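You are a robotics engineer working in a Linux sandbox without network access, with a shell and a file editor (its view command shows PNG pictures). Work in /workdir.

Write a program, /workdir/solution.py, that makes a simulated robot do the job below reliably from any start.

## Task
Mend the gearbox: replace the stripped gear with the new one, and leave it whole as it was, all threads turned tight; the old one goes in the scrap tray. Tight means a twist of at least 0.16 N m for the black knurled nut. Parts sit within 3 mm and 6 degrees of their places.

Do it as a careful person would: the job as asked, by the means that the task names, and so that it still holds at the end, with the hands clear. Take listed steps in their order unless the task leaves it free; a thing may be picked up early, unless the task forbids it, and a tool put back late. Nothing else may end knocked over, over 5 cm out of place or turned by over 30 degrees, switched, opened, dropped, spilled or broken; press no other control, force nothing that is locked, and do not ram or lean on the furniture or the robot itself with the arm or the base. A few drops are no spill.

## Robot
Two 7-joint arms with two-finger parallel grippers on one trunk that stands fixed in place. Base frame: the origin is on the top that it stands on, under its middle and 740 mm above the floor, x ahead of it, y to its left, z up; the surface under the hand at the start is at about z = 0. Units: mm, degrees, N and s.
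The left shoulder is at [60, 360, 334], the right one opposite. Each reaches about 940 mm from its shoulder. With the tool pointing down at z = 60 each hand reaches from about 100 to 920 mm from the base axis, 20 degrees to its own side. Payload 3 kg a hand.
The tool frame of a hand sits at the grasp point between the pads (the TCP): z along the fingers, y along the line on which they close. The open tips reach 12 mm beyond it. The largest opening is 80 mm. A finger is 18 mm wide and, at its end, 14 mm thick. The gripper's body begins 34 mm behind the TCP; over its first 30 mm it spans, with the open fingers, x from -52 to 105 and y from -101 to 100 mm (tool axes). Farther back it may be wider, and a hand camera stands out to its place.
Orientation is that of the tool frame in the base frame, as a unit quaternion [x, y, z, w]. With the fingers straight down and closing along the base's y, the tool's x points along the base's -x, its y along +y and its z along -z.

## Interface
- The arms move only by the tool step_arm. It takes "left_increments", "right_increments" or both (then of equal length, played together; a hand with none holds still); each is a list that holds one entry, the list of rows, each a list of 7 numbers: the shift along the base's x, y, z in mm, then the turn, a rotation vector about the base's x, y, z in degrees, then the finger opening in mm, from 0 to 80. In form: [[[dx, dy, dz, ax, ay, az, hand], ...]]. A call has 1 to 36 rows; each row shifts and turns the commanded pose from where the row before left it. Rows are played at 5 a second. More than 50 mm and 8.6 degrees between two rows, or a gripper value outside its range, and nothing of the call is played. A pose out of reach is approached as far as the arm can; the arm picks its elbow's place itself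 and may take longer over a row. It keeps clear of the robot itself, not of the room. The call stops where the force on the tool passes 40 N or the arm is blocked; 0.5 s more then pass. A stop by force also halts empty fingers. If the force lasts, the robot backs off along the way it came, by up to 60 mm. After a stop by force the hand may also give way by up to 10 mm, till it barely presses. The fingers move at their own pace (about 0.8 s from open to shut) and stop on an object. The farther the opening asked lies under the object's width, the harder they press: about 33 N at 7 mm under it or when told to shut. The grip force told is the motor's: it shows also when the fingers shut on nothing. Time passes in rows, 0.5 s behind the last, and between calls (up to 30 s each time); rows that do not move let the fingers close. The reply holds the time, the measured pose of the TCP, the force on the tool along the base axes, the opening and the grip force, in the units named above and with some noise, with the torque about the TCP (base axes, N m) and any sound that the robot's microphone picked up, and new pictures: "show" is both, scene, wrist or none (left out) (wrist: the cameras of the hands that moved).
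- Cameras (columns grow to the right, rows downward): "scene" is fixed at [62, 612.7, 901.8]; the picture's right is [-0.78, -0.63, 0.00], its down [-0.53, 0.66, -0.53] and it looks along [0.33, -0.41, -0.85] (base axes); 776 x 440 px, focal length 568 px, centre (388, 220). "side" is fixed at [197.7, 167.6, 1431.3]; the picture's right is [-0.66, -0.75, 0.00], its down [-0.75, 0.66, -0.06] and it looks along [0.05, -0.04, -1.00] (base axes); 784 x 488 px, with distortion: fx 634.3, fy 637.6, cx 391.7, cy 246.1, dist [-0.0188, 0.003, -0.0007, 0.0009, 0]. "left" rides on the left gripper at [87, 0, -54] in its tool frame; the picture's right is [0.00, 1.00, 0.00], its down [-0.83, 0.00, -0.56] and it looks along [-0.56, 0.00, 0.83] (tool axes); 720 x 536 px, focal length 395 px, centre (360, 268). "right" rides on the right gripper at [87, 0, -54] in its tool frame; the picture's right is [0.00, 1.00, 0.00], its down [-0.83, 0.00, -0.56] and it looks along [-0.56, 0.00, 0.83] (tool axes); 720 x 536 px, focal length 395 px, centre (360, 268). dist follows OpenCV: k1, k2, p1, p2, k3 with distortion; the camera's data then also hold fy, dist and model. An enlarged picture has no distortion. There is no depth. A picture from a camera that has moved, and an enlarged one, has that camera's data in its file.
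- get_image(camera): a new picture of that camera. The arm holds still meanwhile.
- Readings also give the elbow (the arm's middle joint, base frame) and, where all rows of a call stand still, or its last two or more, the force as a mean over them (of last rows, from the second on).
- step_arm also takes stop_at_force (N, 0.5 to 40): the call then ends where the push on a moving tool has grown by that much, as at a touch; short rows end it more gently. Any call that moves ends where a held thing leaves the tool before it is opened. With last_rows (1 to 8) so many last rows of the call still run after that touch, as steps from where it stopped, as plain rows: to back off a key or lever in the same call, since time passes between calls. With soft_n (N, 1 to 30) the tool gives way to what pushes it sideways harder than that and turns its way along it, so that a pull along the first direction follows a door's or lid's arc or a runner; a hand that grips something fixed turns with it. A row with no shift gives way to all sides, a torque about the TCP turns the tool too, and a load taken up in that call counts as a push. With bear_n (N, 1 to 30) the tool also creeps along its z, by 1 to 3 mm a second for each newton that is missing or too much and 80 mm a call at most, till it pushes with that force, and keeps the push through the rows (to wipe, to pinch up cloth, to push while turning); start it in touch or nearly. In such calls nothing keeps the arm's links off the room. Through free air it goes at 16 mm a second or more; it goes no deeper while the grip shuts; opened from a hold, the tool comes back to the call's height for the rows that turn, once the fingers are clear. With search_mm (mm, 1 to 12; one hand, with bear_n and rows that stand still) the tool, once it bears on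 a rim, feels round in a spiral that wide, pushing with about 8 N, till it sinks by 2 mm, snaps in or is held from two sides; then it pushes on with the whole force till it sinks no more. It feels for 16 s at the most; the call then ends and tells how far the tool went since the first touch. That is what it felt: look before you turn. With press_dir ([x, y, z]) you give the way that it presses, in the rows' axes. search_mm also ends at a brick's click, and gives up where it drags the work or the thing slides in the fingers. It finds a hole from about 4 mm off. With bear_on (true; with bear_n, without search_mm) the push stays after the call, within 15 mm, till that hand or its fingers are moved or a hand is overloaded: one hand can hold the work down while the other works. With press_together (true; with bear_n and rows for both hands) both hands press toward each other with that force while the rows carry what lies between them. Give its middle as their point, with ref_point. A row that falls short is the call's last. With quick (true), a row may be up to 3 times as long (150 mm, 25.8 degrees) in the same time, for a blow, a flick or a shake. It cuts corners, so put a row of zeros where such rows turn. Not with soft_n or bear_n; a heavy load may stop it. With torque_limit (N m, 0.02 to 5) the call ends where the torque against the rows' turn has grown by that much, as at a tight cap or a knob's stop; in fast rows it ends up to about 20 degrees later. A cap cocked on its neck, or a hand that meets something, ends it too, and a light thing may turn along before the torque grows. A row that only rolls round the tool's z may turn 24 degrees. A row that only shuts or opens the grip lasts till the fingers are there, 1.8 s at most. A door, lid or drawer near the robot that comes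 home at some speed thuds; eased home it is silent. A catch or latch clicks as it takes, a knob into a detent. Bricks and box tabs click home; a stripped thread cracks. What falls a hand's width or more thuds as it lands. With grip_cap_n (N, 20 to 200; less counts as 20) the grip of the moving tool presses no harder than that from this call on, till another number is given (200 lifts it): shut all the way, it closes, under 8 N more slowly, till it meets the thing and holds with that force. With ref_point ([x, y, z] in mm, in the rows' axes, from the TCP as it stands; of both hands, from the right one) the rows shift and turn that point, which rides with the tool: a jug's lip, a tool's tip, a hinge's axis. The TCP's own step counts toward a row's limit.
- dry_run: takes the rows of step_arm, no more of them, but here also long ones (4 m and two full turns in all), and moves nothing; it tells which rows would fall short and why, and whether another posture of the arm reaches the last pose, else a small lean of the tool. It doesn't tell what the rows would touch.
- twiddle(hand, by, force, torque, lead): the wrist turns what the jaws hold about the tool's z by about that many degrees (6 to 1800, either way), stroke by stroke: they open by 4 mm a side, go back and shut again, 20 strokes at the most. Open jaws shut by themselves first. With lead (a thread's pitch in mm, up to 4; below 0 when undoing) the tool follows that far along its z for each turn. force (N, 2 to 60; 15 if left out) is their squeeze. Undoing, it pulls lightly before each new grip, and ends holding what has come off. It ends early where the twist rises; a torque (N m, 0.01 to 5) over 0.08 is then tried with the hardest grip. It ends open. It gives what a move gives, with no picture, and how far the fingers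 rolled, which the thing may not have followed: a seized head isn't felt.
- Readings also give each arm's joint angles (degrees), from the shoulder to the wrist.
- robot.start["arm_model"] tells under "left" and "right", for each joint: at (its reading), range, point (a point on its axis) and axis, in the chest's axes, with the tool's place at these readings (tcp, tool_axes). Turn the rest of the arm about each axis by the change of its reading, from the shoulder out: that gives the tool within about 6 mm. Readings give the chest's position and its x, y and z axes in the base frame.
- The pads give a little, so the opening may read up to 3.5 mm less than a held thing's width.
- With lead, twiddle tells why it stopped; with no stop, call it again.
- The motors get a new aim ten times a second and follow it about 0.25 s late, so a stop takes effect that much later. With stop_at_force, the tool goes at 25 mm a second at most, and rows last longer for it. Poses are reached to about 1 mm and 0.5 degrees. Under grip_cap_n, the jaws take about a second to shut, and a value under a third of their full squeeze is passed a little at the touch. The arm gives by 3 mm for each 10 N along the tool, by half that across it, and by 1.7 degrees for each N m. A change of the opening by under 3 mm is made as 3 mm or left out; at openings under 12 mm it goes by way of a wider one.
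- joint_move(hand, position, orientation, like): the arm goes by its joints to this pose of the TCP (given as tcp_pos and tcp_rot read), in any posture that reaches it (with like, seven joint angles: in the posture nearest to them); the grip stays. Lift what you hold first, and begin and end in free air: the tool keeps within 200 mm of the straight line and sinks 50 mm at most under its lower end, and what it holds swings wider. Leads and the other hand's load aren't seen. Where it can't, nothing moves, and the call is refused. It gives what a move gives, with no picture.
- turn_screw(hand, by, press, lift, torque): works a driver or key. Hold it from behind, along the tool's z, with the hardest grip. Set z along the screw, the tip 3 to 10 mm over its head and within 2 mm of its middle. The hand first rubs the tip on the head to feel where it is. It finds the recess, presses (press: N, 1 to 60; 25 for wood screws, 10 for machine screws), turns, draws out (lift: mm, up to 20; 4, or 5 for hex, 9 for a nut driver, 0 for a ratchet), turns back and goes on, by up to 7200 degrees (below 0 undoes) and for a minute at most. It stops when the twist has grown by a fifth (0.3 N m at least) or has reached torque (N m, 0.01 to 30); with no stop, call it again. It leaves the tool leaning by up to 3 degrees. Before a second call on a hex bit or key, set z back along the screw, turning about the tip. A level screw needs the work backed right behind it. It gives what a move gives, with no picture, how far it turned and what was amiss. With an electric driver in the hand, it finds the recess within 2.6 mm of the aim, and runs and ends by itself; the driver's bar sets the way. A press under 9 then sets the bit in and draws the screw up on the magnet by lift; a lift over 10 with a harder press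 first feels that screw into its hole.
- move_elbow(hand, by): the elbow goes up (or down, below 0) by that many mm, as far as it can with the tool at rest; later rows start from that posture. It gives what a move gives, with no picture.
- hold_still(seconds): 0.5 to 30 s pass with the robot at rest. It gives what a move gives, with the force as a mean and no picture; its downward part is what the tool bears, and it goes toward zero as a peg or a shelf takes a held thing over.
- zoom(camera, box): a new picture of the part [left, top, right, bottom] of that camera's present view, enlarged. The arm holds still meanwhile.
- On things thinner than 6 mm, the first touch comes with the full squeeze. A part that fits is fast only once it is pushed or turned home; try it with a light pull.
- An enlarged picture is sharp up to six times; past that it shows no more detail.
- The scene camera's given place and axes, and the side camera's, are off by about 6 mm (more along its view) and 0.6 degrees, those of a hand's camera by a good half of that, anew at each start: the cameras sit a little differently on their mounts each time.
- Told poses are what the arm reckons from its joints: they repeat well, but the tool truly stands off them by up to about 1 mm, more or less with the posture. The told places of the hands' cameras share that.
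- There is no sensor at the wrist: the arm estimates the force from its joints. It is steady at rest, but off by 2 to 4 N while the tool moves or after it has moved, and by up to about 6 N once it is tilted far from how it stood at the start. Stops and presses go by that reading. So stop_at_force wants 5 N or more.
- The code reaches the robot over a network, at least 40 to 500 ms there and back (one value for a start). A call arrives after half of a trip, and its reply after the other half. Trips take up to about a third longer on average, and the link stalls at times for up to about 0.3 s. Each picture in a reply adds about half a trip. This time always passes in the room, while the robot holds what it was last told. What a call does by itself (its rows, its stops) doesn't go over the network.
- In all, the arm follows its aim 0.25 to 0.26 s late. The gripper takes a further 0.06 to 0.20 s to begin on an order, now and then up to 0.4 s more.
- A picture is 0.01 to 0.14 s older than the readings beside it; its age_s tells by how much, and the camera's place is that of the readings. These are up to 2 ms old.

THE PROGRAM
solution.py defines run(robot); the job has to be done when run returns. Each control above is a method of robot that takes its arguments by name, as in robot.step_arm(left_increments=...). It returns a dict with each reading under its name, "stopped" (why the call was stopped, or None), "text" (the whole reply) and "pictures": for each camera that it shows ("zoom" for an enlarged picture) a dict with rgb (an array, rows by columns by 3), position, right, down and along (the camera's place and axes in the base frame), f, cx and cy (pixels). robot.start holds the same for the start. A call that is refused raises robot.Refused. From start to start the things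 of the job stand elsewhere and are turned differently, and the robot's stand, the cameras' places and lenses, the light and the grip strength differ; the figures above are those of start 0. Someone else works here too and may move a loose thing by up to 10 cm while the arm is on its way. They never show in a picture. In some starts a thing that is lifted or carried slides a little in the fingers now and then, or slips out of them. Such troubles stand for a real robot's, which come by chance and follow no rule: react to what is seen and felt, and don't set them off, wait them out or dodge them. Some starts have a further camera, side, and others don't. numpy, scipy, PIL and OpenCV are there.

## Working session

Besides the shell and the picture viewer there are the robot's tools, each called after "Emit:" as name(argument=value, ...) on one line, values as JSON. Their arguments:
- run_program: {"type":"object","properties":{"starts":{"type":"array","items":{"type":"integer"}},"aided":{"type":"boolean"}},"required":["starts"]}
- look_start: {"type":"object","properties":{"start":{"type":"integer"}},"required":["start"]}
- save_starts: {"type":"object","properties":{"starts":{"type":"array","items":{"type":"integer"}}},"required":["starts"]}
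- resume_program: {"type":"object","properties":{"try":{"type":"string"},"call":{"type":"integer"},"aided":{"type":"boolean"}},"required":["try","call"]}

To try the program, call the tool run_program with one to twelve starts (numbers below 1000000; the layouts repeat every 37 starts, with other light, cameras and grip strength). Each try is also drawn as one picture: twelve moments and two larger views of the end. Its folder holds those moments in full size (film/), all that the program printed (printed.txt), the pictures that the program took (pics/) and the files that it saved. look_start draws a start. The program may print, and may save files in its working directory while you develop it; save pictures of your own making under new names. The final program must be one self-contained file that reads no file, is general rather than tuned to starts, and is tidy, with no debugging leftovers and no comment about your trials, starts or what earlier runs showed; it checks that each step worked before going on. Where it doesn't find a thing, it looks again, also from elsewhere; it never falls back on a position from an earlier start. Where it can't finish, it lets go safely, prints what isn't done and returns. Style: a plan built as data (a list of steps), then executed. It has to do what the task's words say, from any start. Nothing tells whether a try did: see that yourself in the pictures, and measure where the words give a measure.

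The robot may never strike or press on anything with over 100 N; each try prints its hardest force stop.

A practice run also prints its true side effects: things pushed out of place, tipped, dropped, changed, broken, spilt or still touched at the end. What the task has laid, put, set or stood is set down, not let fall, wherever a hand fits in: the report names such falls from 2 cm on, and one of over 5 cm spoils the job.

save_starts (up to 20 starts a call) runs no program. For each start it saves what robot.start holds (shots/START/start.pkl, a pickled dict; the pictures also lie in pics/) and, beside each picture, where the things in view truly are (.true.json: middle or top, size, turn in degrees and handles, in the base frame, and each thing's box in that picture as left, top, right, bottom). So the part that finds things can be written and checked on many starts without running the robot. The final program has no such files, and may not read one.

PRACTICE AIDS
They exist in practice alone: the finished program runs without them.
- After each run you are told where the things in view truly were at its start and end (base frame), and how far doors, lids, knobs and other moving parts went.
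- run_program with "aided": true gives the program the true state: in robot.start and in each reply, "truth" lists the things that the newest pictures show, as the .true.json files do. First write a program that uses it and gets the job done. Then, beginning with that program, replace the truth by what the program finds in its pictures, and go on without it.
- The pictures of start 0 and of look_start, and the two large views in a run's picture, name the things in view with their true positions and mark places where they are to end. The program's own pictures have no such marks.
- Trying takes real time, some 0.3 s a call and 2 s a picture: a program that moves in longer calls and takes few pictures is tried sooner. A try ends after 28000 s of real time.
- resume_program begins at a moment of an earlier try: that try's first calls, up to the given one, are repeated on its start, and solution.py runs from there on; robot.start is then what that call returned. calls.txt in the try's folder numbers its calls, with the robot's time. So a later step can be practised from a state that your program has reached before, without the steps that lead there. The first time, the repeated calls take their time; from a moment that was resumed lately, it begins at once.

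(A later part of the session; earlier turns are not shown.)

```bash
cd /workdir && cat p1_vision.py; cat dev.py; cat build.sh
```

```text
"""Mends the gearbox: takes it apart, swaps the stripped gear for the new one and puts it together again.

Lengths are in mm and angles in degrees. A pose is x, y, z, yaw in the base frame.
"""
from contextlib import suppress
from dataclasses import dataclass
from itertools import product

import cv2
import numpy as np
from scipy.optimize import least_squares
from scipy.spatial.transform import Rotation

UP = np.array([0.0, 0.0, 1.0])


# ---------------------------------------------------------------- geometry

def wrap(angle, period=360.0):
    return (angle + period / 2) % period - period / 2


def turned(points, yaw):
    c, s = np.cos(np.radians(yaw)), np.sin(np.radians(yaw))
    return np.asarray(points, float) @ np.array([[c, s, 0], [-s, c, 0], [0, 0, 1]])


def placed(points, pose):
    return turned(points, pose[3]) + pose[:3]


def compose(frame, pose):
    return np.r_[placed(pose[:3], frame), frame[3] + pose[3]]


def relative(frame, pose):
    return np.r_[turned(pose[:3] - frame[:3], -frame[3]), pose[3] - frame[3]]


def apart(a, b):
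    return np.linalg.norm(np.asarray(a)[..., :2] - np.asarray(b)[..., :2], axis=-1)


def raised(point, z):
    return np.array([point[0], point[1], z], float)


@dataclass
class Block:
    """An upright box; `middle` may hold many places at once."""
    middle: np.ndarray
    yaw: float
    half: tuple
    top: float = 0.0

    def gap(self, other):
        """The level distance between two blocks, below 0 where they overlap."""
        c, s = np.abs(turned([1, 0, 0], other.yaw - self.yaw)[:2])
        gaps = []
        for a, b in (self, other), (other, self):
            offset = np.abs(turned(b.middle - a.middle, -a.yaw))
            gaps.append(offset[..., 0] - a.half[0] - c * b.half[0] - s * b.half[1])
            gaps.append(offset[..., 1] - a.half[1] - s * b.half[0] - c * b.half[1])
        return np.max(gaps, axis=0)


@dataclass
class Outline:
    """Points on a thing's level edges, with the way in which its tone falls off there.

    Where an edge faces the camera, the one that shows lies `drop` lower.
    """
    points: np.ndarray
    normals: np.ndarray
    drop: np.ndarray

    def __add__(self, other):
        return Outline(*(np.concatenate(pair) for pair in zip(vars(self).values(), vars(other).values())))

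    def only(self, keep):
        return Outline(self.points[keep], self.normals[keep], self.drop[keep])

    def seen(self, eye, pose):
        points, normals = placed(self.points, pose), turned(self.normals, pose[3])
        facing = np.sum((eye - points) * normals, axis=1) > 0
        return points - np.outer(facing * self.drop, UP), normals


def loop(corners, z, spacing, drop=0.0, hole=False):
    corners = np.vstack([corners, corners[:1]])
    length = np.r_[0, np.cumsum(np.linalg.norm(np.diff(corners, axis=0), axis=1))]
    count = int(round(length[-1] / spacing))
    at = (np.arange(count) + 0.5) * length[-1] / count

    def walk(way):
        return np.stack([np.interp(way % length[-1], length, corners[:, k]) for k in (0, 1)], -1)

    ahead = walk(at + 0.1) - walk(at - 0.1)
    ahead /= np.linalg.norm(ahead, axis=1, keepdims=True) * (-1 if hole else 1)
    return Outline(np.c_[walk(at), np.full(count, float(z))], np.c_[ahead[:, 1], -ahead[:, 0], np.zeros(count)],
                   np.full(count, float(drop)))


def on_circle(angles, radius):
    return np.c_[radius * np.cos(np.radians(angles)), radius * np.sin(np.radians(angles))]


def ring(radius, z, spacing=0.7, x=0.0, **options):
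    return loop(on_circle(np.arange(0, 360, 3), radius) + [x, 0], z, spacing, **options)


def rectangle(half, z, spacing, rounding=0.1, **options):
    signs = [(1, 1), (-1, 1), (-1, -1), (1, -1)]
    arcs = [on_circle(90 * k + np.arange(0, 91, 10), rounding) + (np.array(half) - rounding) * sign
            for k, sign in enumerate(signs)]
    return loop(np.vstack(arcs), z, spacing, **options)


def toothed(count, flank, z, phase=0.0, **options):
    """`flank` lists one side of a tooth from tip to root as (share of the pitch, radius)."""
    tooth = [(-share, radius) for share, radius in flank[::-1]] + list(flank)
    angles, radii = np.array([((k + share) * 360 / count, r) for k in range(count) for share, r in tooth]).T
    return loop(on_circle(angles + phase, radii), z, 0.7, **options)


# ---------------------------------------------------------------- the kit

BOARD_HALF, BOARD_TOP = (370.0, 140.0), 12.0
PLATE_HALF, PLATE_TOP = (100.0, 55.0), 73.0
TRAY_HALF, TRAY_FLOOR, TRAY_TOP = (55.0, 55.0), 16.0, 37.0
COVER_HALF = (97.0, 23.0)
SHAFT_TOP, STUD_TOP, HUB_TOP, GEARBOX_TOP = 120.3, 133.0, 134.0, 140.0
THREAD_PITCH, THREAD_LENGTH = 1.0, 6.3
ON_TEETH = 8.5

RED, REDDISH, NOT_BLUE = (1.0, 0.0, 0.0), (1.0, -1.0, 0.0), (0.7, 0.0, -1.0)
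GREENISH, YELLOWISH, TAN = (-0.3, 1.3, -1.0), (0.7, 0.5, -1.0), (0.5, 1.0, -0.5)

BOARD = rectangle(BOARD_HALF, BOARD_TOP, 4.0)
PLATE = rectangle(PLATE_HALF, PLATE_TOP, 2.0, drop=1.5)
TRAY = rectangle(TRAY_HALF, TRAY_TOP, 2.0, rounding=8.0)
WHEEL = toothed(30, [(0.12, 24.0), (0.25, 22.5), (0.36, 20.6)], 8, phase=6.0)
PINION = toothed(10, [(0.10, 9.0), (0.22, 7.5), (0.30, 5.6)], 18) + ring(2.7, 18, hole=True)
HUB = ring(8.0, 30) + ring(2.7, 30, hole=True)
COVER_HOLES = [(-83.0, 3.5), (-45.0, 3.1), (-15.0, 3.1), (15.0, 3.1), (45.0, 8.6), (83.0, 3.5)]
COVER_FACE = sum((ring(radius, 8, x=x, hole=True) for x, radius in COVER_HOLES), rectangle(COVER_HALF, 8, 2.0, 8.0))


@dataclass(frozen=True)
class Hold:
    """How the fingers take a thing: the TCP's height over its foot, its width there, their opening before."""
    height: float
    width: float
    opening: float


@dataclass(frozen=True, eq=False)
class Shape:
    outline: Outline
    rough: Outline
    half: tuple
    height: float
    period: float
    hold: Hold
    leaning_hold: Hold
    hold_period: float
    hold_phase: float = 0.0
    play: float = 4.8


STEP_GEAR = Shape(WHEEL + PINION, ring(22.5, 8, 2.0), (24.0, 24.0), 18.0, 36.0,
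                  Hold(13.0, 47.0, 62.0), Hold(23.8, 17.0, 34.0), 12.0)
OUTPUT_GEAR = Shape(WHEEL + HUB, ring(22.5, 8, 2.0), (24.0, 24.0), 30.0, 12.0,
                    Hold(27.0, 15.5, 34.0), Hold(25.0, 15.5, 34.0), 12.0)
GEARS = STEP_GEAR, OUTPUT_GEAR
LID = Shape(COVER_FACE, COVER_FACE, COVER_HALF, 8.0, 360.0,
            Hold(12.8, 45.5, 62.0), Hold(15.5, 45.5, 62.0), 180.0)
NUT = Shape(toothed(12, [(0.08, 13.5), (0.3, 12.75), (0.49, 12.5)], 16, phase=4.0, drop=12.0) + ring(3.3, 16),
            ring(13.0, 16, 2.0, drop=12.0), (13.5, 13.5), 16.0, 30.0,
            Hold(16.0, 26.0, 40.0), Hold(16.0, 26.0, 40.0), 30.0, hold_phase=19.0, play=1.3)


@dataclass(frozen=True, eq=False)
class Part:
    """A part, its foot's place along and up the gearbox, and the top of the pin that it goes on."""
    name: str
    shape: Shape
    mix: tuple
    seat_x: float
    seat_z: float
    pin_top: float


OLD_GEAR = Part("stripped gear", STEP_GEAR, TAN, -15.0, 85.0, SHAFT_TOP)
NEW_GEAR = Part("new gear", STEP_GEAR, RED, -15.0, 85.0, SHAFT_TOP)
GREEN_GEAR = Part("green gear", STEP_GEAR, GREENISH, 15.0, 94.0, SHAFT_TOP)
YELLOW_GEAR = Part("yellow gear", OUTPUT_GEAR, YELLOWISH, 45.0, 104.0, SHAFT_TOP)
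COVER = Part("cover", LID, RED, 0.0, 116.0, HUB_TOP)
MOTOR_NUT = Part("nut at the motor's end", NUT, NOT_BLUE, -83.0, 124.0, STUD_TOP)
OUTPUT_NUT = Part("nut at the output end", NUT, NOT_BLUE, 83.0, 124.0, STUD_TOP)


# ---------------------------------------------------------------- seeing

class View:
    """A picture and its camera, whose told place is corrected by `mount` (a shift and a turn)."""

    def __init__(self, picture, mount):
        self.rgb = np.asarray(picture["rgb"], np.float32)
        self.focal = float(picture["f"])
        self.middle = np.array([picture["cx"], picture["cy"]], float) - 0.5
        axes = np.array([picture["right"], picture["down"], picture["along"]], float)
        self.told = np.array(picture["position"], float), Rotation.from_matrix(axes).as_matrix()
        self.remount(mount)

    def remount(self, mount):
        eye, axes = self.told
        self.eye = eye + mount[:3] @ axes
        self.axes = Rotation.from_rotvec(mount[3:], degrees=True).as_matrix().T @ axes

    def project(self, points):
        q = (points - self.eye) @ self.axes.T
        return self.focal * q[..., :2] / np.maximum(q[..., 2:], 1.0) + self.middle

    def shows(self, pixels, margin=2):
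        height, width = self.rgb.shape[:2]
        return np.all((pixels >= margin) & (pixels <= [width - 1 - margin, height - 1 - margin]), axis=-1)

    def tone(self, mix=None):
        """Red, green and blue, or one mix of them, on a scale that shade changes little."""
        soft = cv2.GaussianBlur(self.rgb, (0, 0), 0.7)
        return np.arcsinh((soft if mix is None else soft @ np.float32(mix)) / 40.0)

    def blueness(self):
        soft = np.log(cv2.GaussianBlur(self.rgb, (0, 0), 1.0) + 10.0)
        return 2.5 * (soft[..., 2] - soft[..., 0])

    @staticmethod
    def sample(image, pixels):
        pixels = np.float32(pixels)
        return cv2.remap(image, pixels[..., 0], pixels[..., 1], cv2.INTER_LINEAR, borderMode=cv2.BORDER_REPLICATE)


def level_grid(centre, cells, step):
    xs, ys = (np.arange(-n, n + 1) * step for n in cells)
    return np.stack([*np.meshgrid(xs, ys), np.zeros((len(ys), len(xs)))], -1) + centre


def doubled(vectors):
    """Directions at twice their angle, so that opposite ones agree."""
    x, y = vectors[..., 0], vectors[..., 1]
    return np.stack([x * x - y * y, 2 * x * y], -1)


def edge_field(view, image, grid):
    """The edges that the picture shows on a level plane; those of a colour picture have no sign."""
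    pixels = view.project(grid)
    flat = cv2.GaussianBlur(view.sample(image, pixels), (0, 0), 0.8)
    fall, soft = -np.stack(np.gradient(flat, axis=(1, 0)), -1), 0.05
    if image.ndim == 3:
        fall, soft = doubled(fall).sum(axis=2), 0.001
    return np.float32(fall * view.shows(pixels)[..., None] / (np.linalg.norm(fall, axis=-1, keepdims=True) + soft))


def search(view, image, outline, centre, span, yaws, step, allowed=None):
    """The score and pose at which the outline lies best on the picture's edges, within `span` of `centre`."""
    half = int(np.ceil(np.hypot(*outline.points[:, :2].T).max() / step)) + 1
    cells = np.ceil(np.broadcast_to(span, 2) / step).astype(int)
    places = level_grid(centre[:3], cells, step)
    barred = 0.0 if allowed is None else 2.0 * ~allowed(places)
    fields, best = {}, (-np.inf, None)
    for yaw in yaws:
        points, normals = outline.seen(view.eye, np.r_[centre[:3], yaw])
        spots = np.rint((points - centre[:3])[:, :2] / step).astype(int) + half
        marks = (doubled(normals) if image.ndim == 3 else normals[:, :2]) / len(points)
        score = -barred
        for z in np.unique(points[:, 2]):
            if z not in fields:
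                fields[z] = edge_field(view, image, level_grid(raised(centre, z), cells + half, step))
            on = points[:, 2] == z
            stamp = np.zeros((2 * half + 1, 2 * half + 1, 2), np.float32)
            np.add.at(stamp, (spots[on, 1], spots[on, 0]), marks[on])
            score = score + cv2.matchTemplate(fields[z], stamp, cv2.TM_CCORR)
        peak = np.unravel_index(np.argmax(score), score.shape)
        if score[peak] > best[0]:
            best = float(score[peak]), np.r_[places[peak], yaw]
    return best


def match_edges(view, image, points, normals, reach):
    """For each point the steepest fall of the tone within `reach` pixels across its edge."""
    pixels = view.project(points)
    tangent = view.project(points + 0.1 * np.cross(UP, normals)) - pixels
    across = tangent[:, ::-1] * [1, -1] / (np.linalg.norm(tangent, axis=1, keepdims=True) + 1e-9)
    across *= np.sign(np.sum(across * (view.project(points + 0.1 * normals) - pixels), axis=1))[:, None]
    offsets = np.arange(-reach - 1, reach + 1.01, 0.5)
    profile = view.sample(image, pixels[:, None] + offsets[None, :, None] * across[:, None])
    fall, offsets = profile[:, :-2] - profile[:, 2:], offsets[1:-1]
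    if image.ndim == 3:
        fall = np.linalg.norm(fall, axis=2)
    peak = np.argmax(fall, axis=1)
    inner = np.clip(peak, 1, len(offsets) - 2)
    a, b, c = (fall[np.arange(len(peak)), inner + k] for k in (-1, 0, 1))
    shift = offsets[inner] + 0.25 * np.clip((c - a) / np.maximum(2 * b - a - c, 1e-6), -1, 1)
    return pixels + shift[:, None] * across, across, (peak == inner) & (b > 0.03) & view.shows(pixels, reach + 1)


def fit_edges(edges_at, start, doubt, reaches):
    """Refines `start` till edges_at(values), a list of (view, image, points, normals), suits the pictures.

    `doubt` tells how far each value may be off. Returns the values and which points lie on an edge.
    """
    start, doubt = np.array(start, float), np.array(doubt, float)
    change = np.zeros(len(start))
    for reach in reaches:
        found = [match_edges(*edges, reach) for edges in edges_at(start + change * doubt)]
        good = np.concatenate([matched for _, _, matched in found])

        def misses(trial):
            return np.concatenate([np.sum((view.project(points) - pixels) * across, axis=1) for
                                   (view, _, points, _), (pixels, across, _) in zip(edges_at(start + trial * doubt), found)])

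        def cost(trial):
            miss = misses(trial)[good] / (0.25 * reach)
            return np.r_[0.25 * reach * np.sign(miss) * np.sqrt(np.log1p(miss ** 2)), trial]

        change = least_squares(cost, change, max_nfev=15).x
    return start + change * doubt, good & (np.abs(misses(change)) < 1.0)


def refine(view, image, outline, pose, doubt, reaches):
    return fit_edges(lambda trial: [(view, image, *outline.seen(view.eye, trial))], pose, doubt, reaches)


def open_rim(view, gearbox):
    """The part of the plate's rim that the cover and the gears can't hide."""
    points = placed(PLATE.points, gearbox)
    crossing = points + (view.eye - points) * (SHAFT_TOP - PLATE_TOP) / (view.eye[2] - PLATE_TOP)
    offset = np.abs(turned(crossing - gearbox[:3], -gearbox[3]))
    return PLATE.only((offset[:, 0] > COVER_HALF[0] + 7) | (offset[:, 1] > COVER_HALF[1] + 8))


def sight_gearbox(view, near, span, swing, heights=(0.0,)):
    """The gearbox's pose within `span` and `swing` of `near`, or None."""
    image = view.tone(RED)
    yaws = near[3] + np.arange(-swing, swing + 0.1, 1.0)
    _, pose = max((search(view, image, PLATE, raised(near, z), span, yaws, 1.5) for z in heights),
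                  key=lambda result: result[0])
    rim = open_rim(view, pose)
    if not len(rim.points):
        return None
    pose, matched = refine(view, image, rim, pose, [3, 3, 3 if len(heights) > 1 else 0, 2], [5, 3, 2])
    ends = np.abs(rim.normals[:, 0]) > 0.5
    return pose if np.sum(matched & ends) >= 20 and np.sum(matched & ~ends) >= 50 else None


def fit_mount(views, poses, with_hub):
    """The camera's mount and the gearbox's pose that explain several views of it."""
    corners = PLATE.points[::20]
    pixels = [view.project(placed(corners, pose)) for view, pose in zip(views, poses)]
    doubt = np.array([6, 6, 9, 1, 1, 1, 20, 20, 0, 5.0])
    start = np.r_[np.zeros(6), poses[0][:2], 0.0, poses[0][3]]

    def corner_misses(trial):
        values = start + trial * doubt
        for view in views:
            view.remount(values[:6])
        return np.r_[np.ravel([view.project(placed(corners, values[6:])) - at for view, at in zip(views, pixels)]), trial]

    start = start + least_squares(corner_misses, np.zeros(10), loss="soft_l1").x * doubt
    rims = [open_rim(view, start[6:]) for view in views]
    images = [(view.tone(RED), view.tone(YELLOWISH)) for view in views]

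    def edges_at(values):
        edges = []
        for view, rim, (red, yellow) in zip(views, rims, images):
            view.remount(values[:6])
            edges.append((view, red, *rim.seen(view.eye, values[6:])))
            if with_hub:
                edges.append((view, yellow, *HUB.seen(view.eye, seat_of(YELLOW_GEAR, values[6:]))))
        return edges

    values, matched = fit_edges(edges_at, start, doubt, [5, 3, 2, 2])
    return values[:6], values[6:], np.mean(matched)


def seat_of(part, gearbox, rise=0.0):
    return compose(gearbox, np.array([part.seat_x, 0.0, part.seat_z + rise, 0.0]))


def glimpse(view, part, centre, span, allowed=None):
    """The score and pose of what looks most like the part, by its rough outline."""
    yaws = np.arange(0, 360, 2.0) if part is COVER else [0.0]
    return search(view, view.tone(part.mix), part.shape.rough, centre, span, yaws, 2.0, allowed)


def sight(view, part, near, any_ground=False):
    """The score and exact pose of a part close to `near`: on the blue board, or against any ground."""
    shape, image = part.shape, view.tone(None if any_ground else part.mix)
    turns = np.add.outer([0, 180], np.arange(-2, 2.1, 0.5)) if part is COVER else np.arange(0, shape.period, 1.5)
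    score, pose = search(view, image, shape.outline, near, 10.0 if any_ground else 5.0, near[3] + turns.ravel(), 0.7)
    return score, refine(view, image, shape.outline, pose, [1, 1, 0, 2], [2, 1.5])[0]
# development wrapper: logs every reply (log.pkl) and traces the program (trace.txt)
import sys,time,functools,traceback,pickle
sys.path.insert(0,'/workdir')
import numpy as np
from lib0 import Log,extra
np.set_printoptions(precision=1,suppress=True,linewidth=200)
class TLog(Log):
    def __init__(s,robot):
        super().__init__(robot);s.t=robot.start['t'];s.tr=open('trace.txt','w');s.depth=0;s.truth=None
    def say(s,*a): print('%4d %6.1f'%(s.n,s.t),' '*s.depth,*a,file=s.tr,flush=True)
    def __getattr__(s,name):
        def call(**kw):
            try: rep=getattr(s.r,name)(**kw)
            except s.Refused as e: s.say('REFUSED',name,kw.get('position'),e);raise
            s.n+=1;pickle.dump((name,kw,rep),s.f);s.f.flush();s.t=rep.get('t',s.t)
            if rep.get('truth'): s.truth=rep['truth']
            if name!='get_image':
                h=kw.get('hand') or ('left' if 'left_increments' in kw else 'right')
                rows=kw.get(h+'_increments');d=np.sum(rows[0],0)[[0,1,2,5]] if rows else ''
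                lim={k:v for k,v in kw.items() if k in('stop_at_force','torque_limit','bear_n')}
                s.say('.',h[0],name[:4],d,*lim.values(),'p',rep[h+'_tcp_pos'],'F',rep[h+'_ft_force'],'Mz',rep[h+'_moment'][2],'op',rep[h+'_opening'],
                      np.array(rep[h+'_joint angles']).round().astype(int) if name=='joint_move' else '',(rep['stopped'] or '')[-60:],extra(rep)[:200])
            return rep
        return call
def show(v,core):
    if isinstance(v,core.Part): return v.name
    if isinstance(v,core.Arm): return v.side
    if isinstance(v,core.Grasp): return '<%s y%.0f p%.0f>'%(v.arm.side,v.yaw,v.pitch)
    if isinstance(v,(tuple,list)): return '('+', '.join(show(x,core) for x in v)+')'
    if isinstance(v,np.ndarray): return str(v) if v.size<12 else '..'
    if isinstance(v,float): return '%.2f'%v
    if isinstance(v,(int,str,bool,np.bool_)) or v is None: return str(v)
    return '..'
QUIET={'on_board','board_gap','obstacles','clearance','stud_reach','heading','other','use','open_ground','seat_twist','strain','best_spot','go_over','attempt','tray_spot','in_tray','ground','has_slipped','see_load','turn_nut'}
def instrument(core,robot):
    L=TLog(robot)
    def wrapf(f,name,method):
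        @functools.wraps(f)
        def g(*a,**k):
            args=' '.join(show(x,core) for x in a[1:] if show(x,core)!='..')
            if method: L.say(name,args)
            L.depth+=1
            try: r=f(*a,**k)
            except core.Trouble as e:
                if not getattr(e,'told',0): L.say('TROUBLE in',name,':',e);e.told=1;print('%d t%.0f %s: %s'%(L.n,L.t,name,str(e)[:70]))
                raise
            finally: L.depth-=1
            if r is not None or not method: L.say(name,'' if method else args,'->',show(r,core))
            return r
        return g
    for n,f in list(vars(core.Job).items()):
        if callable(f) and not n.startswith('_') and n not in QUIET and not isinstance(f,staticmethod): setattr(core.Job,n,wrapf(f,n,True))
    for n in('sight_gearbox','fit_mount','glimpse','sight'): setattr(core,n,wrapf(getattr(core,n),n,False))
    return L
def main(robot,entry=None):
    import core,shutil
    shutil.copy('/workdir/core.py','core_used.txt')
    L=instrument(core,robot);t=time.time()
    try: (entry or core.run)(L)
    except Exception: L.say(traceback.format_exc());print(traceback.format_exc()[-600:])
    print('real %.0f s'%(time.time()-t))
cd /workdir && cat p1_vision.py p2_job.py > core.py
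```

```bash
cd /workdir && sed -n 305,490p p2_job.py
```

```text
            if pose is None:
                pose = sight_gearbox(view, self.gearbox, 130, 45, heights[1::2])
                if pose is None:
                    continue
                views, poses = [], []
            self.gearbox = pose * [1, 1, 0, 1]
            views.append(view)
            poses.append(pose)
        if len(views) < 4:
            raise Trouble("too few views of the gearbox")
        mount, gearbox, share = fit_mount(views, poses, YELLOW_GEAR in self.mounted)
        if share < 0.6:
            raise Trouble("the views of the gearbox don't agree")
        arm.mount, self.gearbox = mount, gearbox

    def go_over(self, position, yaw, pitch=0.0):
        """Brings the hand there from above: by the joints when it is empty, else in a straight line."""
        arm = self.arm
        if self.load is None and (arm.pitch != pitch or apart(arm.pose, position) > 30 or abs(wrap(yaw - arm.pose[3])) > 30):
            arm.swing(raised(position, max(position[2], SWING_Z)), yaw, pitch)
        arm.rise(min(position[2], TRAVEL_Z))
        if np.linalg.norm(arm.pose[:3] - position) > 2 or abs(wrap(yaw - arm.pose[3])) > 1:
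            arm.move(position, yaw)

    def look_at_gearbox(self):
        """Measures the gearbox from just above it and returns that view."""
        if self.load is None:
            if self.stud_reach(self.worker) < WRIST_REACH[0]:
                self.worker = max(self.left, self.right, key=self.stud_reach)
            self.use(self.worker)
        close = 45, SWING_Z if self.load is COVER else TRAVEL_Z
        for back, z in close, close, (20, 300), close, (70, 240), close:
            self.go_over(self.gearbox[:3] + turned([-back, 0, z], self.heading()), self.heading())
            view = self.arm.look()
            pose = sight_gearbox(view, self.gearbox, 8, 3)
            pose = sight_gearbox(view, self.gearbox, 130, 45) if pose is None else pose
            if pose is not None:
                moved, self.gearbox = relative(self.gearbox, pose), pose
                if (back, z) == close and apart(moved, np.zeros(2)) < 12 and abs(moved[3]) < 8:
                    return view
        raise Trouble("the gearbox isn't in sight")

    # -- taking and leaving parts

    def seat_twist(self, part, pose, yaw):
        """How far off its heading the worker will be turned at the gearbox if it takes the part with that yaw."""
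        return wrap(yaw - pose[3] - part.shape.hold_phase - self.heading() + self.gearbox[3], part.shape.period)

    def choose_grasp(self, part, near=None):
        """The best way to take a loose part: upright by the worker if that has room, and much like `near`."""
        pose, shape, best = self.loose[part], part.shape, (np.inf, None)
        for arm, pitch in product((self.left, self.right), PITCHES):
            for yaw in pose[3] + shape.hold_phase + np.arange(0, 360, shape.hold_period):
                if not arm.reaches(pose[:3], yaw, pitch):
                    continue
                grasp = Grasp(arm, arm.unwrapped(yaw, pose), pitch)
                room = self.clearance(part, pose[:3], grasp)
                awkward = wrap(yaw - arm.bearing(pose)) if pitch > 15 else grasp.yaw - arm.easiest_yaw(pose)
                cost = 0 if arm is self.worker and not pitch else 16 + 2 * (arm is not self.worker) + abs(pitch) / 10
                cost += 5 * max(5 - room, 0) - 0.4 * min(room, 15) + arm.stretch(pose[:3], yaw, pitch) / 12
                cost += abs(awkward) / 30 + abs(self.seat_twist(part, pose, yaw)) / 8
                cost += 10 * sum(map(grasp.resembles, self.failed_grasps)) - 4 * bool(near and grasp.resembles(near))
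                if room > -4 and cost < best[0]:
                    best = cost, grasp
        return best[1]

    def find(self, part):
        """Hovers over a loose part and measures it. Returns the grasp that the hand is set for."""
        tried = []
        for _ in range(10):
            grasp, near = self.choose_grasp(part), self.loose[part]
            if grasp is None:
                tried.append(near)
                self.loose[part] = self.scan(part, tried)
                continue
            arm, back = self.use(grasp.arm), 30 if part is COVER else 0
            try:
                self.go_over(raised(near, LOOK_Z) - turned([back, 0, 0], grasp.yaw), grasp.yaw, grasp.pitch)
            except Trouble:
                self.failed_grasps.append(grasp)
                continue
            view = arm.look()
            _, rough = glimpse(view, part, raised(near, self.ground(near)), 14)
            score, pose = sight(view, part, rough)
            if score > GOOD_SCORE:
                self.loose[part] = pose
                final = self.choose_grasp(part, grasp)
                if final and (final.arm, final.pitch) == (arm, grasp.pitch):
                    return final
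                continue
            tried.append(near)
            score, pose = sight(view, part, glimpse(view, part, near, 130, self.open_ground(part, view))[1])
            self.loose[part] = pose if score > GOOD_SCORE else self.scan(part, tried)
        raise Trouble(f"the {part.name} isn't where a hand gets at it")

    def scan(self, part, tried):
        """The likeliest place of a lost part, as seen from high above."""
        arm, best = self.use(self.right), []
        for position, yaw in OVERVIEWS:
            arm.swing(position, yaw, 15.0)
            view = arm.look()
            span = BOARD_HALF[1] + 60, BOARD_HALF[0] + 40
            best.append(glimpse(view, part, raised(self.board, BOARD_TOP), span, self.open_ground(part, view, tried)))
            if best[-1][0] > 0.6:
                break
        return max(best, key=lambda result: result[0])[1]

    def close_on(self, part, pose, grasp):
        """Goes down round the part and grips it."""
        arm, hold = grasp.arm, grasp.hold(part)
        goal, above = pose[:3] + hold.height * UP, pose[:3] + (part.shape.height + FINGER_TIP + 8) * UP
        arm.opening = hold.opening
        arm.move(raised(goal, min(arm.pose[2], TRAVEL_Z)), grasp.yaw)
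        if arm.move(above, step=5.0, touch=11.0):
            raise Trouble(f"something is in the way to the {part.name}")
        if arm.move(goal, grasp.yaw, step=2.0, touch=8.0):
            if arm.pose[2] - goal[2] > 4.5:
                raise Trouble(f"the fingers didn't get round the {part.name}")
            arm.lift(0.8)
        arm.grip(0)
        self.load, self.held = part, relative(arm.pose, pose) * [1, 0, 1, 1]
        if abs(arm.width - hold.width) > 3:
            raise Trouble(f"the fingers missed the {part.name}")
        self.held_seen = None if grasp.pitch else self.see_load(arm.look())

    def see_load(self, view):
        return relative(self.arm.pose, sight(view, self.load, compose(self.arm.pose, self.held), True)[1])

    def draw_off(self, part):
        """Lifts the held part off its pin; tells whether it came."""
        arm, start = self.arm, self.arm.pose[:3]
        clear = part.pin_top + 4 - self.held[2]
        if arm.move(raised(start, clear), step=2.5, touch=9.0):
            arm.move(start, step=2.5, touch=12.0)
            return False
        del self.mounted[part]
        return True

    def take(self, part):
        """Ends with the part in a hand, at travelling height."""
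        if self.load is part:
            return
        if part in self.mounted:
            self.look_at_gearbox()
            yaw = self.heading() + part.shape.hold_phase
            self.close_on(part, seat_of(part, self.gearbox, self.mounted[part]), Grasp(self.worker, yaw, 0.0))
            if not self.draw_off(part):
                self.release()
                raise Trouble(f"the {part.name} doesn't come off")
        else:
            grasp = self.find(part)
            self.failed_grasps.append(grasp)
            self.close_on(part, self.loose[part], grasp)
            self.failed_grasps.clear()
            del self.loose[part]
        self.arm.rise(TRAVEL_Z)

    def has_slipped(self):
        return self.arm.width < Grasp(self.arm, self.arm.pose[3], self.arm.pitch).hold(self.load).width - 3

    def release(self):
        """Opens the hand a little and returns where it left its load."""
        arm, part = self.arm, self.load
        if self.has_slipped():
            raise Trouble(f"the {part.name} slipped out")
        pose, self.load = compose(arm.pose, self.held), None
        arm.grip(NUT_LOOSE if part.shape is NUT else arm.width + 8)
        return pose

    def strain(self, part, spots, grasp):
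        """How awkward it is to hold the part at these spots: without limit where it can't be done."""
        arm, room = grasp.arm, self.clearance(part, spots, grasp)
        cost = 4 * np.maximum(25 - room, 0) + 8 * np.maximum(14 - room, 0) + arm.stretch(spots, grasp.yaw, grasp.pitch)
        return np.where(arm.reaches(spots, grasp.yaw, grasp.pitch) & (room > 6), cost, np.inf)

    def best_spot(self, part, source, giver, twist, taker, kept_free):
        """The cost, place and yaw for leaving a part that sits in the hand of `giver` with that twist."""
        shape, yaws = part.shape, self.board[3] + np.arange(0, 360, 15.0)
        spots = placed(level_grid(BOARD_TOP * UP, (43, 15), 8.0).reshape(-1, 3), self.board)
        lying = [Block(self.tray[:3], self.tray[3], TRAY_HALF), Block(self.gearbox[:3], self.gearbox[3], PLATE_HALF)]
        lying += [Block(pose[:3], pose[3], other.shape.half) for other, pose in self.loose.items()] + kept_free
        taking = np.array([self.strain(part, spots, Grasp(taker, yaw, 0.0)) for yaw in yaws])
        best = np.inf, None, None
        for yaw in yaws:
            body = Block(spots, yaw if part is COVER else self.board[3], shape.half)
            gap = np.min([body.gap(block) for block in lying], axis=0)
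```

```bash
cd /workdir && for s in 37 39 51; do echo == $s; cut -c1-260 runs/026_start$s/trace.txt | head -24; done; echo; tail -8 runs/026_start44/trace.txt | cut -c1-260; ls runs/026_start37 runs/026_start37/film
```

```text
== 37
   0    0.0  survey 
   1    1.8   . l join  p [379.7, 600.7, 450.2] F [0.8, -0.7, -0.8] Mz -0.11 op 80.0 [-36 -29  -1 130   0  79 -37]  
   2    3.8   . r join  p [329.7, 50.7, 520.0] F [1.7, -0.8, 0.6] Mz -0.19 op 80.0 [ 70  -6 -17  96  10  98  54]  
   3    3.8   read_overview 
   3    3.8    glimpse new gear [354. 154.  12.] (200.00, 410.00) -> (0.84, [242. 416.  12.   0.])
   3    3.8   read_overview  -> True
   3    3.8  bring_within_reach new gear
   3    3.8   choose_grasp new gear
   3    3.8   choose_grasp  -> <left y-0 p40>
   3    3.8   take new gear
   3    3.8    find new gear
   3    3.8     choose_grasp new gear
   3    3.8     choose_grasp  -> <left y-0 p40>
   4    9.4     . r join  p [403.1, -459.8, 556.5] F [12.2, 30.6, -6.8] Mz 0.7 op 80.0 [-19 -33   2 117   0  96 -19]  
   4    9.4     TROUBLE in find : the right arm was held up on its way
   4    9.4  recover 
   4    9.4  bring_within_reach new gear
   4    9.4   choose_grasp new gear
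   4    9.4   choose_grasp  -> <left y-0 p40>
   4    9.4   take new gear
   4    9.4    find new gear
   4    9.4     choose_grasp new gear
   4    9.4     choose_grasp  -> <left y-0 p40>
   5   10.5     . r join  p [403.2, -459.8, 556.5] F [12.6, 30.4, -6.7] Mz 0.84 op 80.0 [-19 -33   2 117   0  96 -19]  
== 39
   0    0.0  survey 
   1    2.2   . l join  p [379.6, 600.3, 449.9] F [0.1, 0.4, -0.3] Mz -0.1 op 80.0 [-36 -29  -1 130   0  79 -36]  
   2    4.6   . r join  p [329.4, 49.9, 519.6] F [0.8, 1.4, 0.9] Mz -0.13 op 80.0 [ 71  -6 -18  97  10  98  54]  
   3    4.6   read_overview 
   3    4.6    glimpse new gear [342. 102.  12.] (200.00, 410.00) -> (0.85, [246. 274.  12.   0.])
   3    4.6   read_overview  -> True
   3    4.6  bring_within_reach new gear
   3    4.6   choose_grasp new gear
   3    4.6   choose_grasp  -> <left y-36 p28>
   3    4.6   take new gear
   3    4.6    find new gear
   3    4.6     choose_grasp new gear
   3    4.6     choose_grasp  -> <left y-36 p28>
   4    9.5     . r join  p [403.5, -459.8, 556.3] F [10.2, 28.1, -7.0] Mz 0.79 op 80.0 [-19 -33   2 117   0  96 -19]  
   4    9.5     TROUBLE in find : the right arm was held up on its way
   4    9.5  recover 
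   4    9.5  bring_within_reach new gear
   4    9.5   choose_grasp new gear
   4    9.5   choose_grasp  -> <left y-36 p28>
   4    9.5   take new gear
   4    9.5    find new gear
   4    9.5     choose_grasp new gear
   4    9.5     choose_grasp  -> <left y-36 p28>
   5   10.4     . r join  p [403.4, -459.9, 556.1] F [10.1, 27.9, -6.9] Mz 0.78 op 80.0 [-19 -33   2 117   0  96 -19]  
== 51
   0    0.0  survey 
   1    2.6   . l join  p [380.1, 600.3, 450.1] F [1.2, 0.6, -0.5] Mz -0.03 op 80.0 [-36 -29  -1 130   0  79 -36]  
   2    5.1   . r join  p [329.7, 49.8, 520.4] F [-0.1, -0.8, -0.5] Mz -0.19 op 80.0 [ 68  -6 -16  97  10  98  54]  
   3    5.1   read_overview 
   3    5.1    glimpse new gear [338. 114.  12.] (200.00, 410.00) -> (0.86, [238. 346.  12.   0.])
   3    5.1   read_overview  -> True
   3    5.1  bring_within_reach new gear
   3    5.1   choose_grasp new gear
   3    5.1   choose_grasp  -> <left y-0 p40>
   3    5.1   take new gear
   3    5.1    find new gear
   3    5.1     choose_grasp new gear
   3    5.1     choose_grasp  -> <left y-0 p40>
   4   10.2     . r join  p [406.2, -458.9, 559.8] F [-0.5, -1.2, 1.5] Mz -0.06 op 80.0 [-15 -32  -1 116   0  96 -16]  after the stop); the commanded pose is now the measured one stopped (right hand): the force on the tool passed its limit at 40 N (the reading
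   4   10.2     TROUBLE in find : the right arm was held up on its way
   4   10.2  recover 
   4   10.2  bring_within_reach new gear
   4   10.2   choose_grasp new gear
   4   10.2   choose_grasp  -> <left y-0 p40>
   4   10.2   take new gear
   4   10.2    find new gear
   4   10.2     choose_grasp new gear
   4   10.2     choose_grasp  -> <left y-0 p40>
   5   11.3     . r join  p [403.1, -460.2, 557.4] F [11.1, 25.1, -5.2] Mz 0.67 op 80.0 [-17 -33   1 117   0  96 -18]  

 522 1111.2   look_at_gearbox  -> ..
 523 1113.1   . r step [ 0.   0.  30.3  0. ] p [333.0, -1.1, 215.0] F [1.0, -1.5, -1.2] Mz -0.02 op 0.0   
 524 1115.7   . r join  p [330.2, 49.8, 519.7] F [2.1, 0.2, 2.4] Mz -0.03 op 0.0 [ 70  -6 -17  97  10  98  54]  
 525 1115.7   glimpse stripped gear [ 414. -180.   16.] 34 -> (0.74, [ 416. -184.   16.    0.])
 525 1115.7  withdraw 
 525 1115.7   recover 
 526 1119.7   . r join  p [404.0, -459.8, 557.0] F [12.0, 28.2, -6.1] Mz 0.94 op 0.0 [-19 -33   2 117   0  96 -19]  
 526 1119.7   TROUBLE in withdraw : the right arm was held up on its way
runs/026_start37:
calls.txt
core_used.txt
film
film.png
log.pkl
pics
printed.txt
solution.py
trace.txt

runs/026_start37/film:
00_0s.png
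01_0s.png
02_9s.png
03_9s.png
04_9s.png
05_9s.png
06_15s.png
07_15s.png
08_15s.png
09_15s.png
10_16s.png
11_16s.png
```

View /workdir/runs/026_start37/film.png

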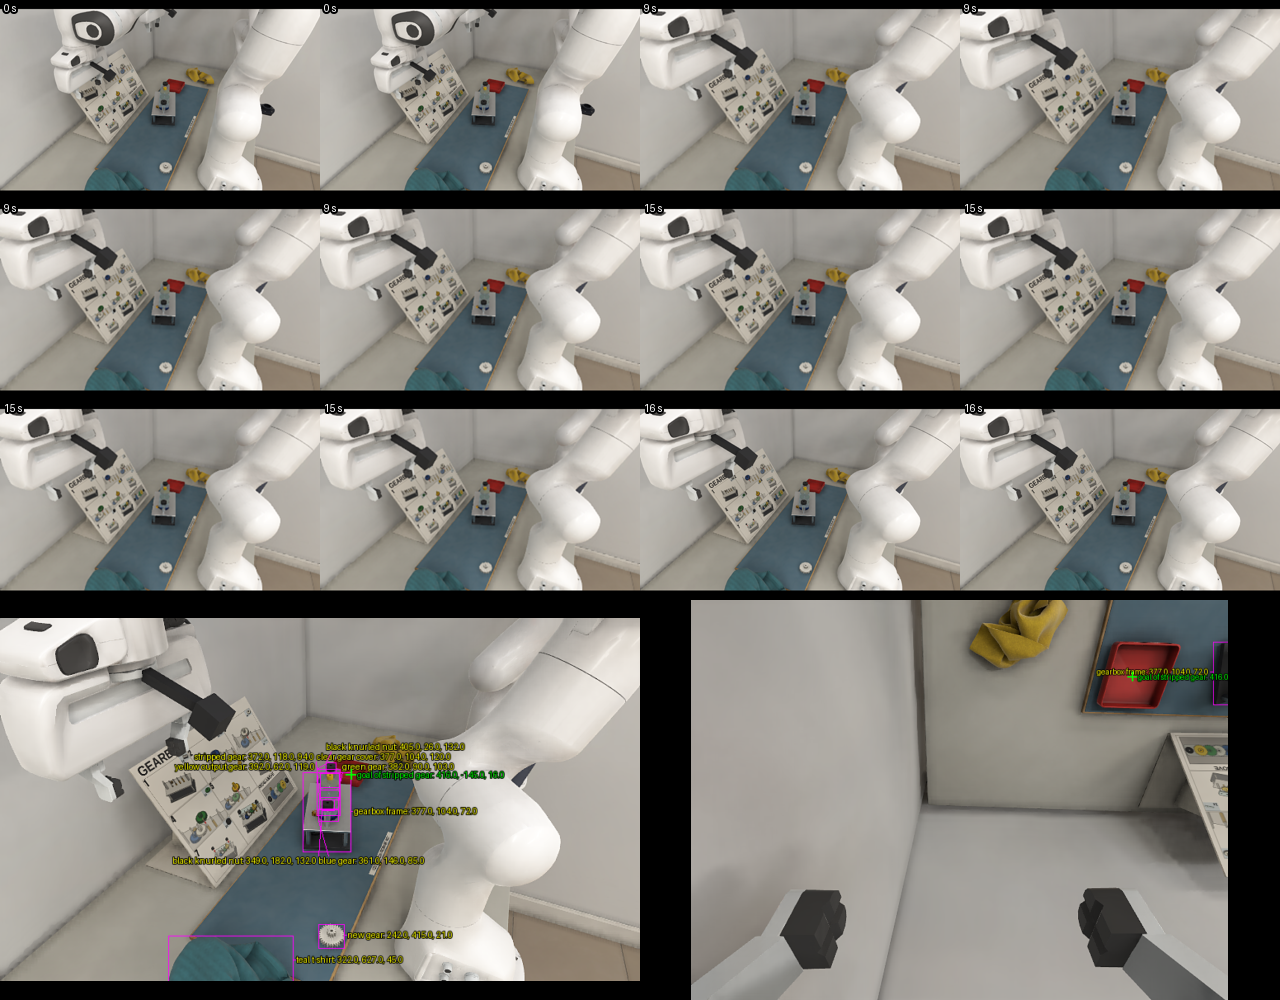

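```bash
cd /workdir && ls; ls shots | head -50; ls shots/0 shots/0/pics; cat data.py; cat t8.py
```

```text
__pycache__
build.sh
core.py
data.py
dbg.py
dev.py
dump.py
dump2.py
dump3.py
exp.py
kin.py
lib0.py
mont.py
old_gather.py
p1_v024.bak
p1_vision.py
p2_job.py
p2_v024.bak
pics
runs
shots
solution.py
start0
t1.py
t10.py
t11.py
t12.py
t13.py
t14.py
t15.py
t16.py
t17.py
t18.py
t19.py
t2.py
t20.py
t21.py
t3.py
t4.py
t5.py
t6.py
t7.py
t8.py
t9.py
truth.py
v
vis.py
0
1
10
11
12
13
14
15
16
17
18
19
2
20
21
22
23
24
25
26
27
28
29
3
30
31
32
33
34
35
36
4
5
6
7
8
9
shots/0:
pics
start.pkl

shots/0/pics:
000_left.json
000_left.png
000_left.true.json
000_right.json
000_right.png
000_right.true.json
000_scene.json
000_scene.png
000_scene.true.json
000_side.json
000_side.png
000_side.true.json
import sys,glob,pickle,numpy as np
from lib0 import readlog
def views(run):
    "list of (index, side, picture dict, truth, last readings)"
    L=readlog(f'/workdir/runs/{run}/log.pkl');out=[];last=L[0][2]
    for i,(n,kw,rep) in enumerate(L):
        if 'right_tcp_pos' in rep or 'left_tcp_pos' in rep: last={**last,**rep}
        if i==0: continue
        for cam,p in rep.get('pictures',{}).items():
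            out.append(dict(i=i,cam=cam,pic=p,truth=rep.get('truth'),rd=last,kw=kw))
    return out,L[0][2]
S21=[0,3,4,5,10,13,14,21,24,26,33,36]
# offline planning over all layouts
import pickle,time,sys,cv2
from core import *
from t9 import *
from multiprocessing import Pool
np.set_printoptions(precision=0,suppress=True,linewidth=200)
def plan(s):
    J=setup(s);t0=time.time();o=[J.worker.side[0]];im=draw(J)
    try:
        G=J.choose_grasp(NEW_GEAR);p=J.loose[NEW_GEAR]
        o.append('%s p%d y%d c%d'%(G.arm.side[0],G.pitch,wrap(G.yaw-G.arm.bearing(p)),J.clearance(NEW_GEAR,p[:3],G)))
        if G.pitch or G.arm is not J.worker:
            a=J.arm=G.arm;a.pitch=G.pitch;a.pose=np.r_[p[:3],G.yaw];del J.loose[NEW_GEAR];J.load=NEW_GEAR;J.held=np.r_[0,0,0,p[3]-G.yaw]
            f,y=J.free_spot(J.worker);o.append('st%d c%d'%(apart(f,p),J.clearance(NEW_GEAR,f,Grasp(a,y,a.pitch))));J.loose[NEW_GEAR]=np.r_[f,y+J.held[3]]
        a=J.arm=J.worker;a.pitch=0
        for part in (OUTPUT_NUT,MOTOR_NUT,COVER,YELLOW_GEAR,GREEN_GEAR):
            a.pose=np.r_[seat_of(part,J.gearbox)[:3],J.heading()];J.load=part;del J.mounted[part];J.held=np.r_[0,0,0,J.gearbox[3]-a.pose[3]-part.shape.hold_phase]
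            f,y=J.free_spot(a);o.append('%d/r%d/c%d'%(apart(f,a.pose),apart(f,a.shoulder),J.clearance(part,f,Grasp(a,y,0.))));J.loose[part]=np.r_[f,y+J.held[3]]
        im=draw(J)
        o.append('tray %.0f %.0f |'%(J.tray_spot(OLD_GEAR,a)[0],J.tray_spot(OLD_GEAR,J.other(a))[0]))
        for part in (NEW_GEAR,GREEN_GEAR,YELLOW_GEAR,COVER,MOTOR_NUT,OUTPUT_NUT):
            G=J.choose_grasp(part);o.append('%s%d'%('' if G.arm is a and not G.pitch else '!',J.clearance(part,J.loose[part][:3],G)));del J.loose[part]
    except Trouble as e: o.append(str(e))
    return s,o+['%.1fs'%(time.time()-t0)],im[40:460,80:1040]
with Pool(4) as P: out=P.map(plan,range(37))
for s,o,im in out: print(s,*o)
mont([im for _,_,im in out[:20]],4,'v/m.png',480)
```

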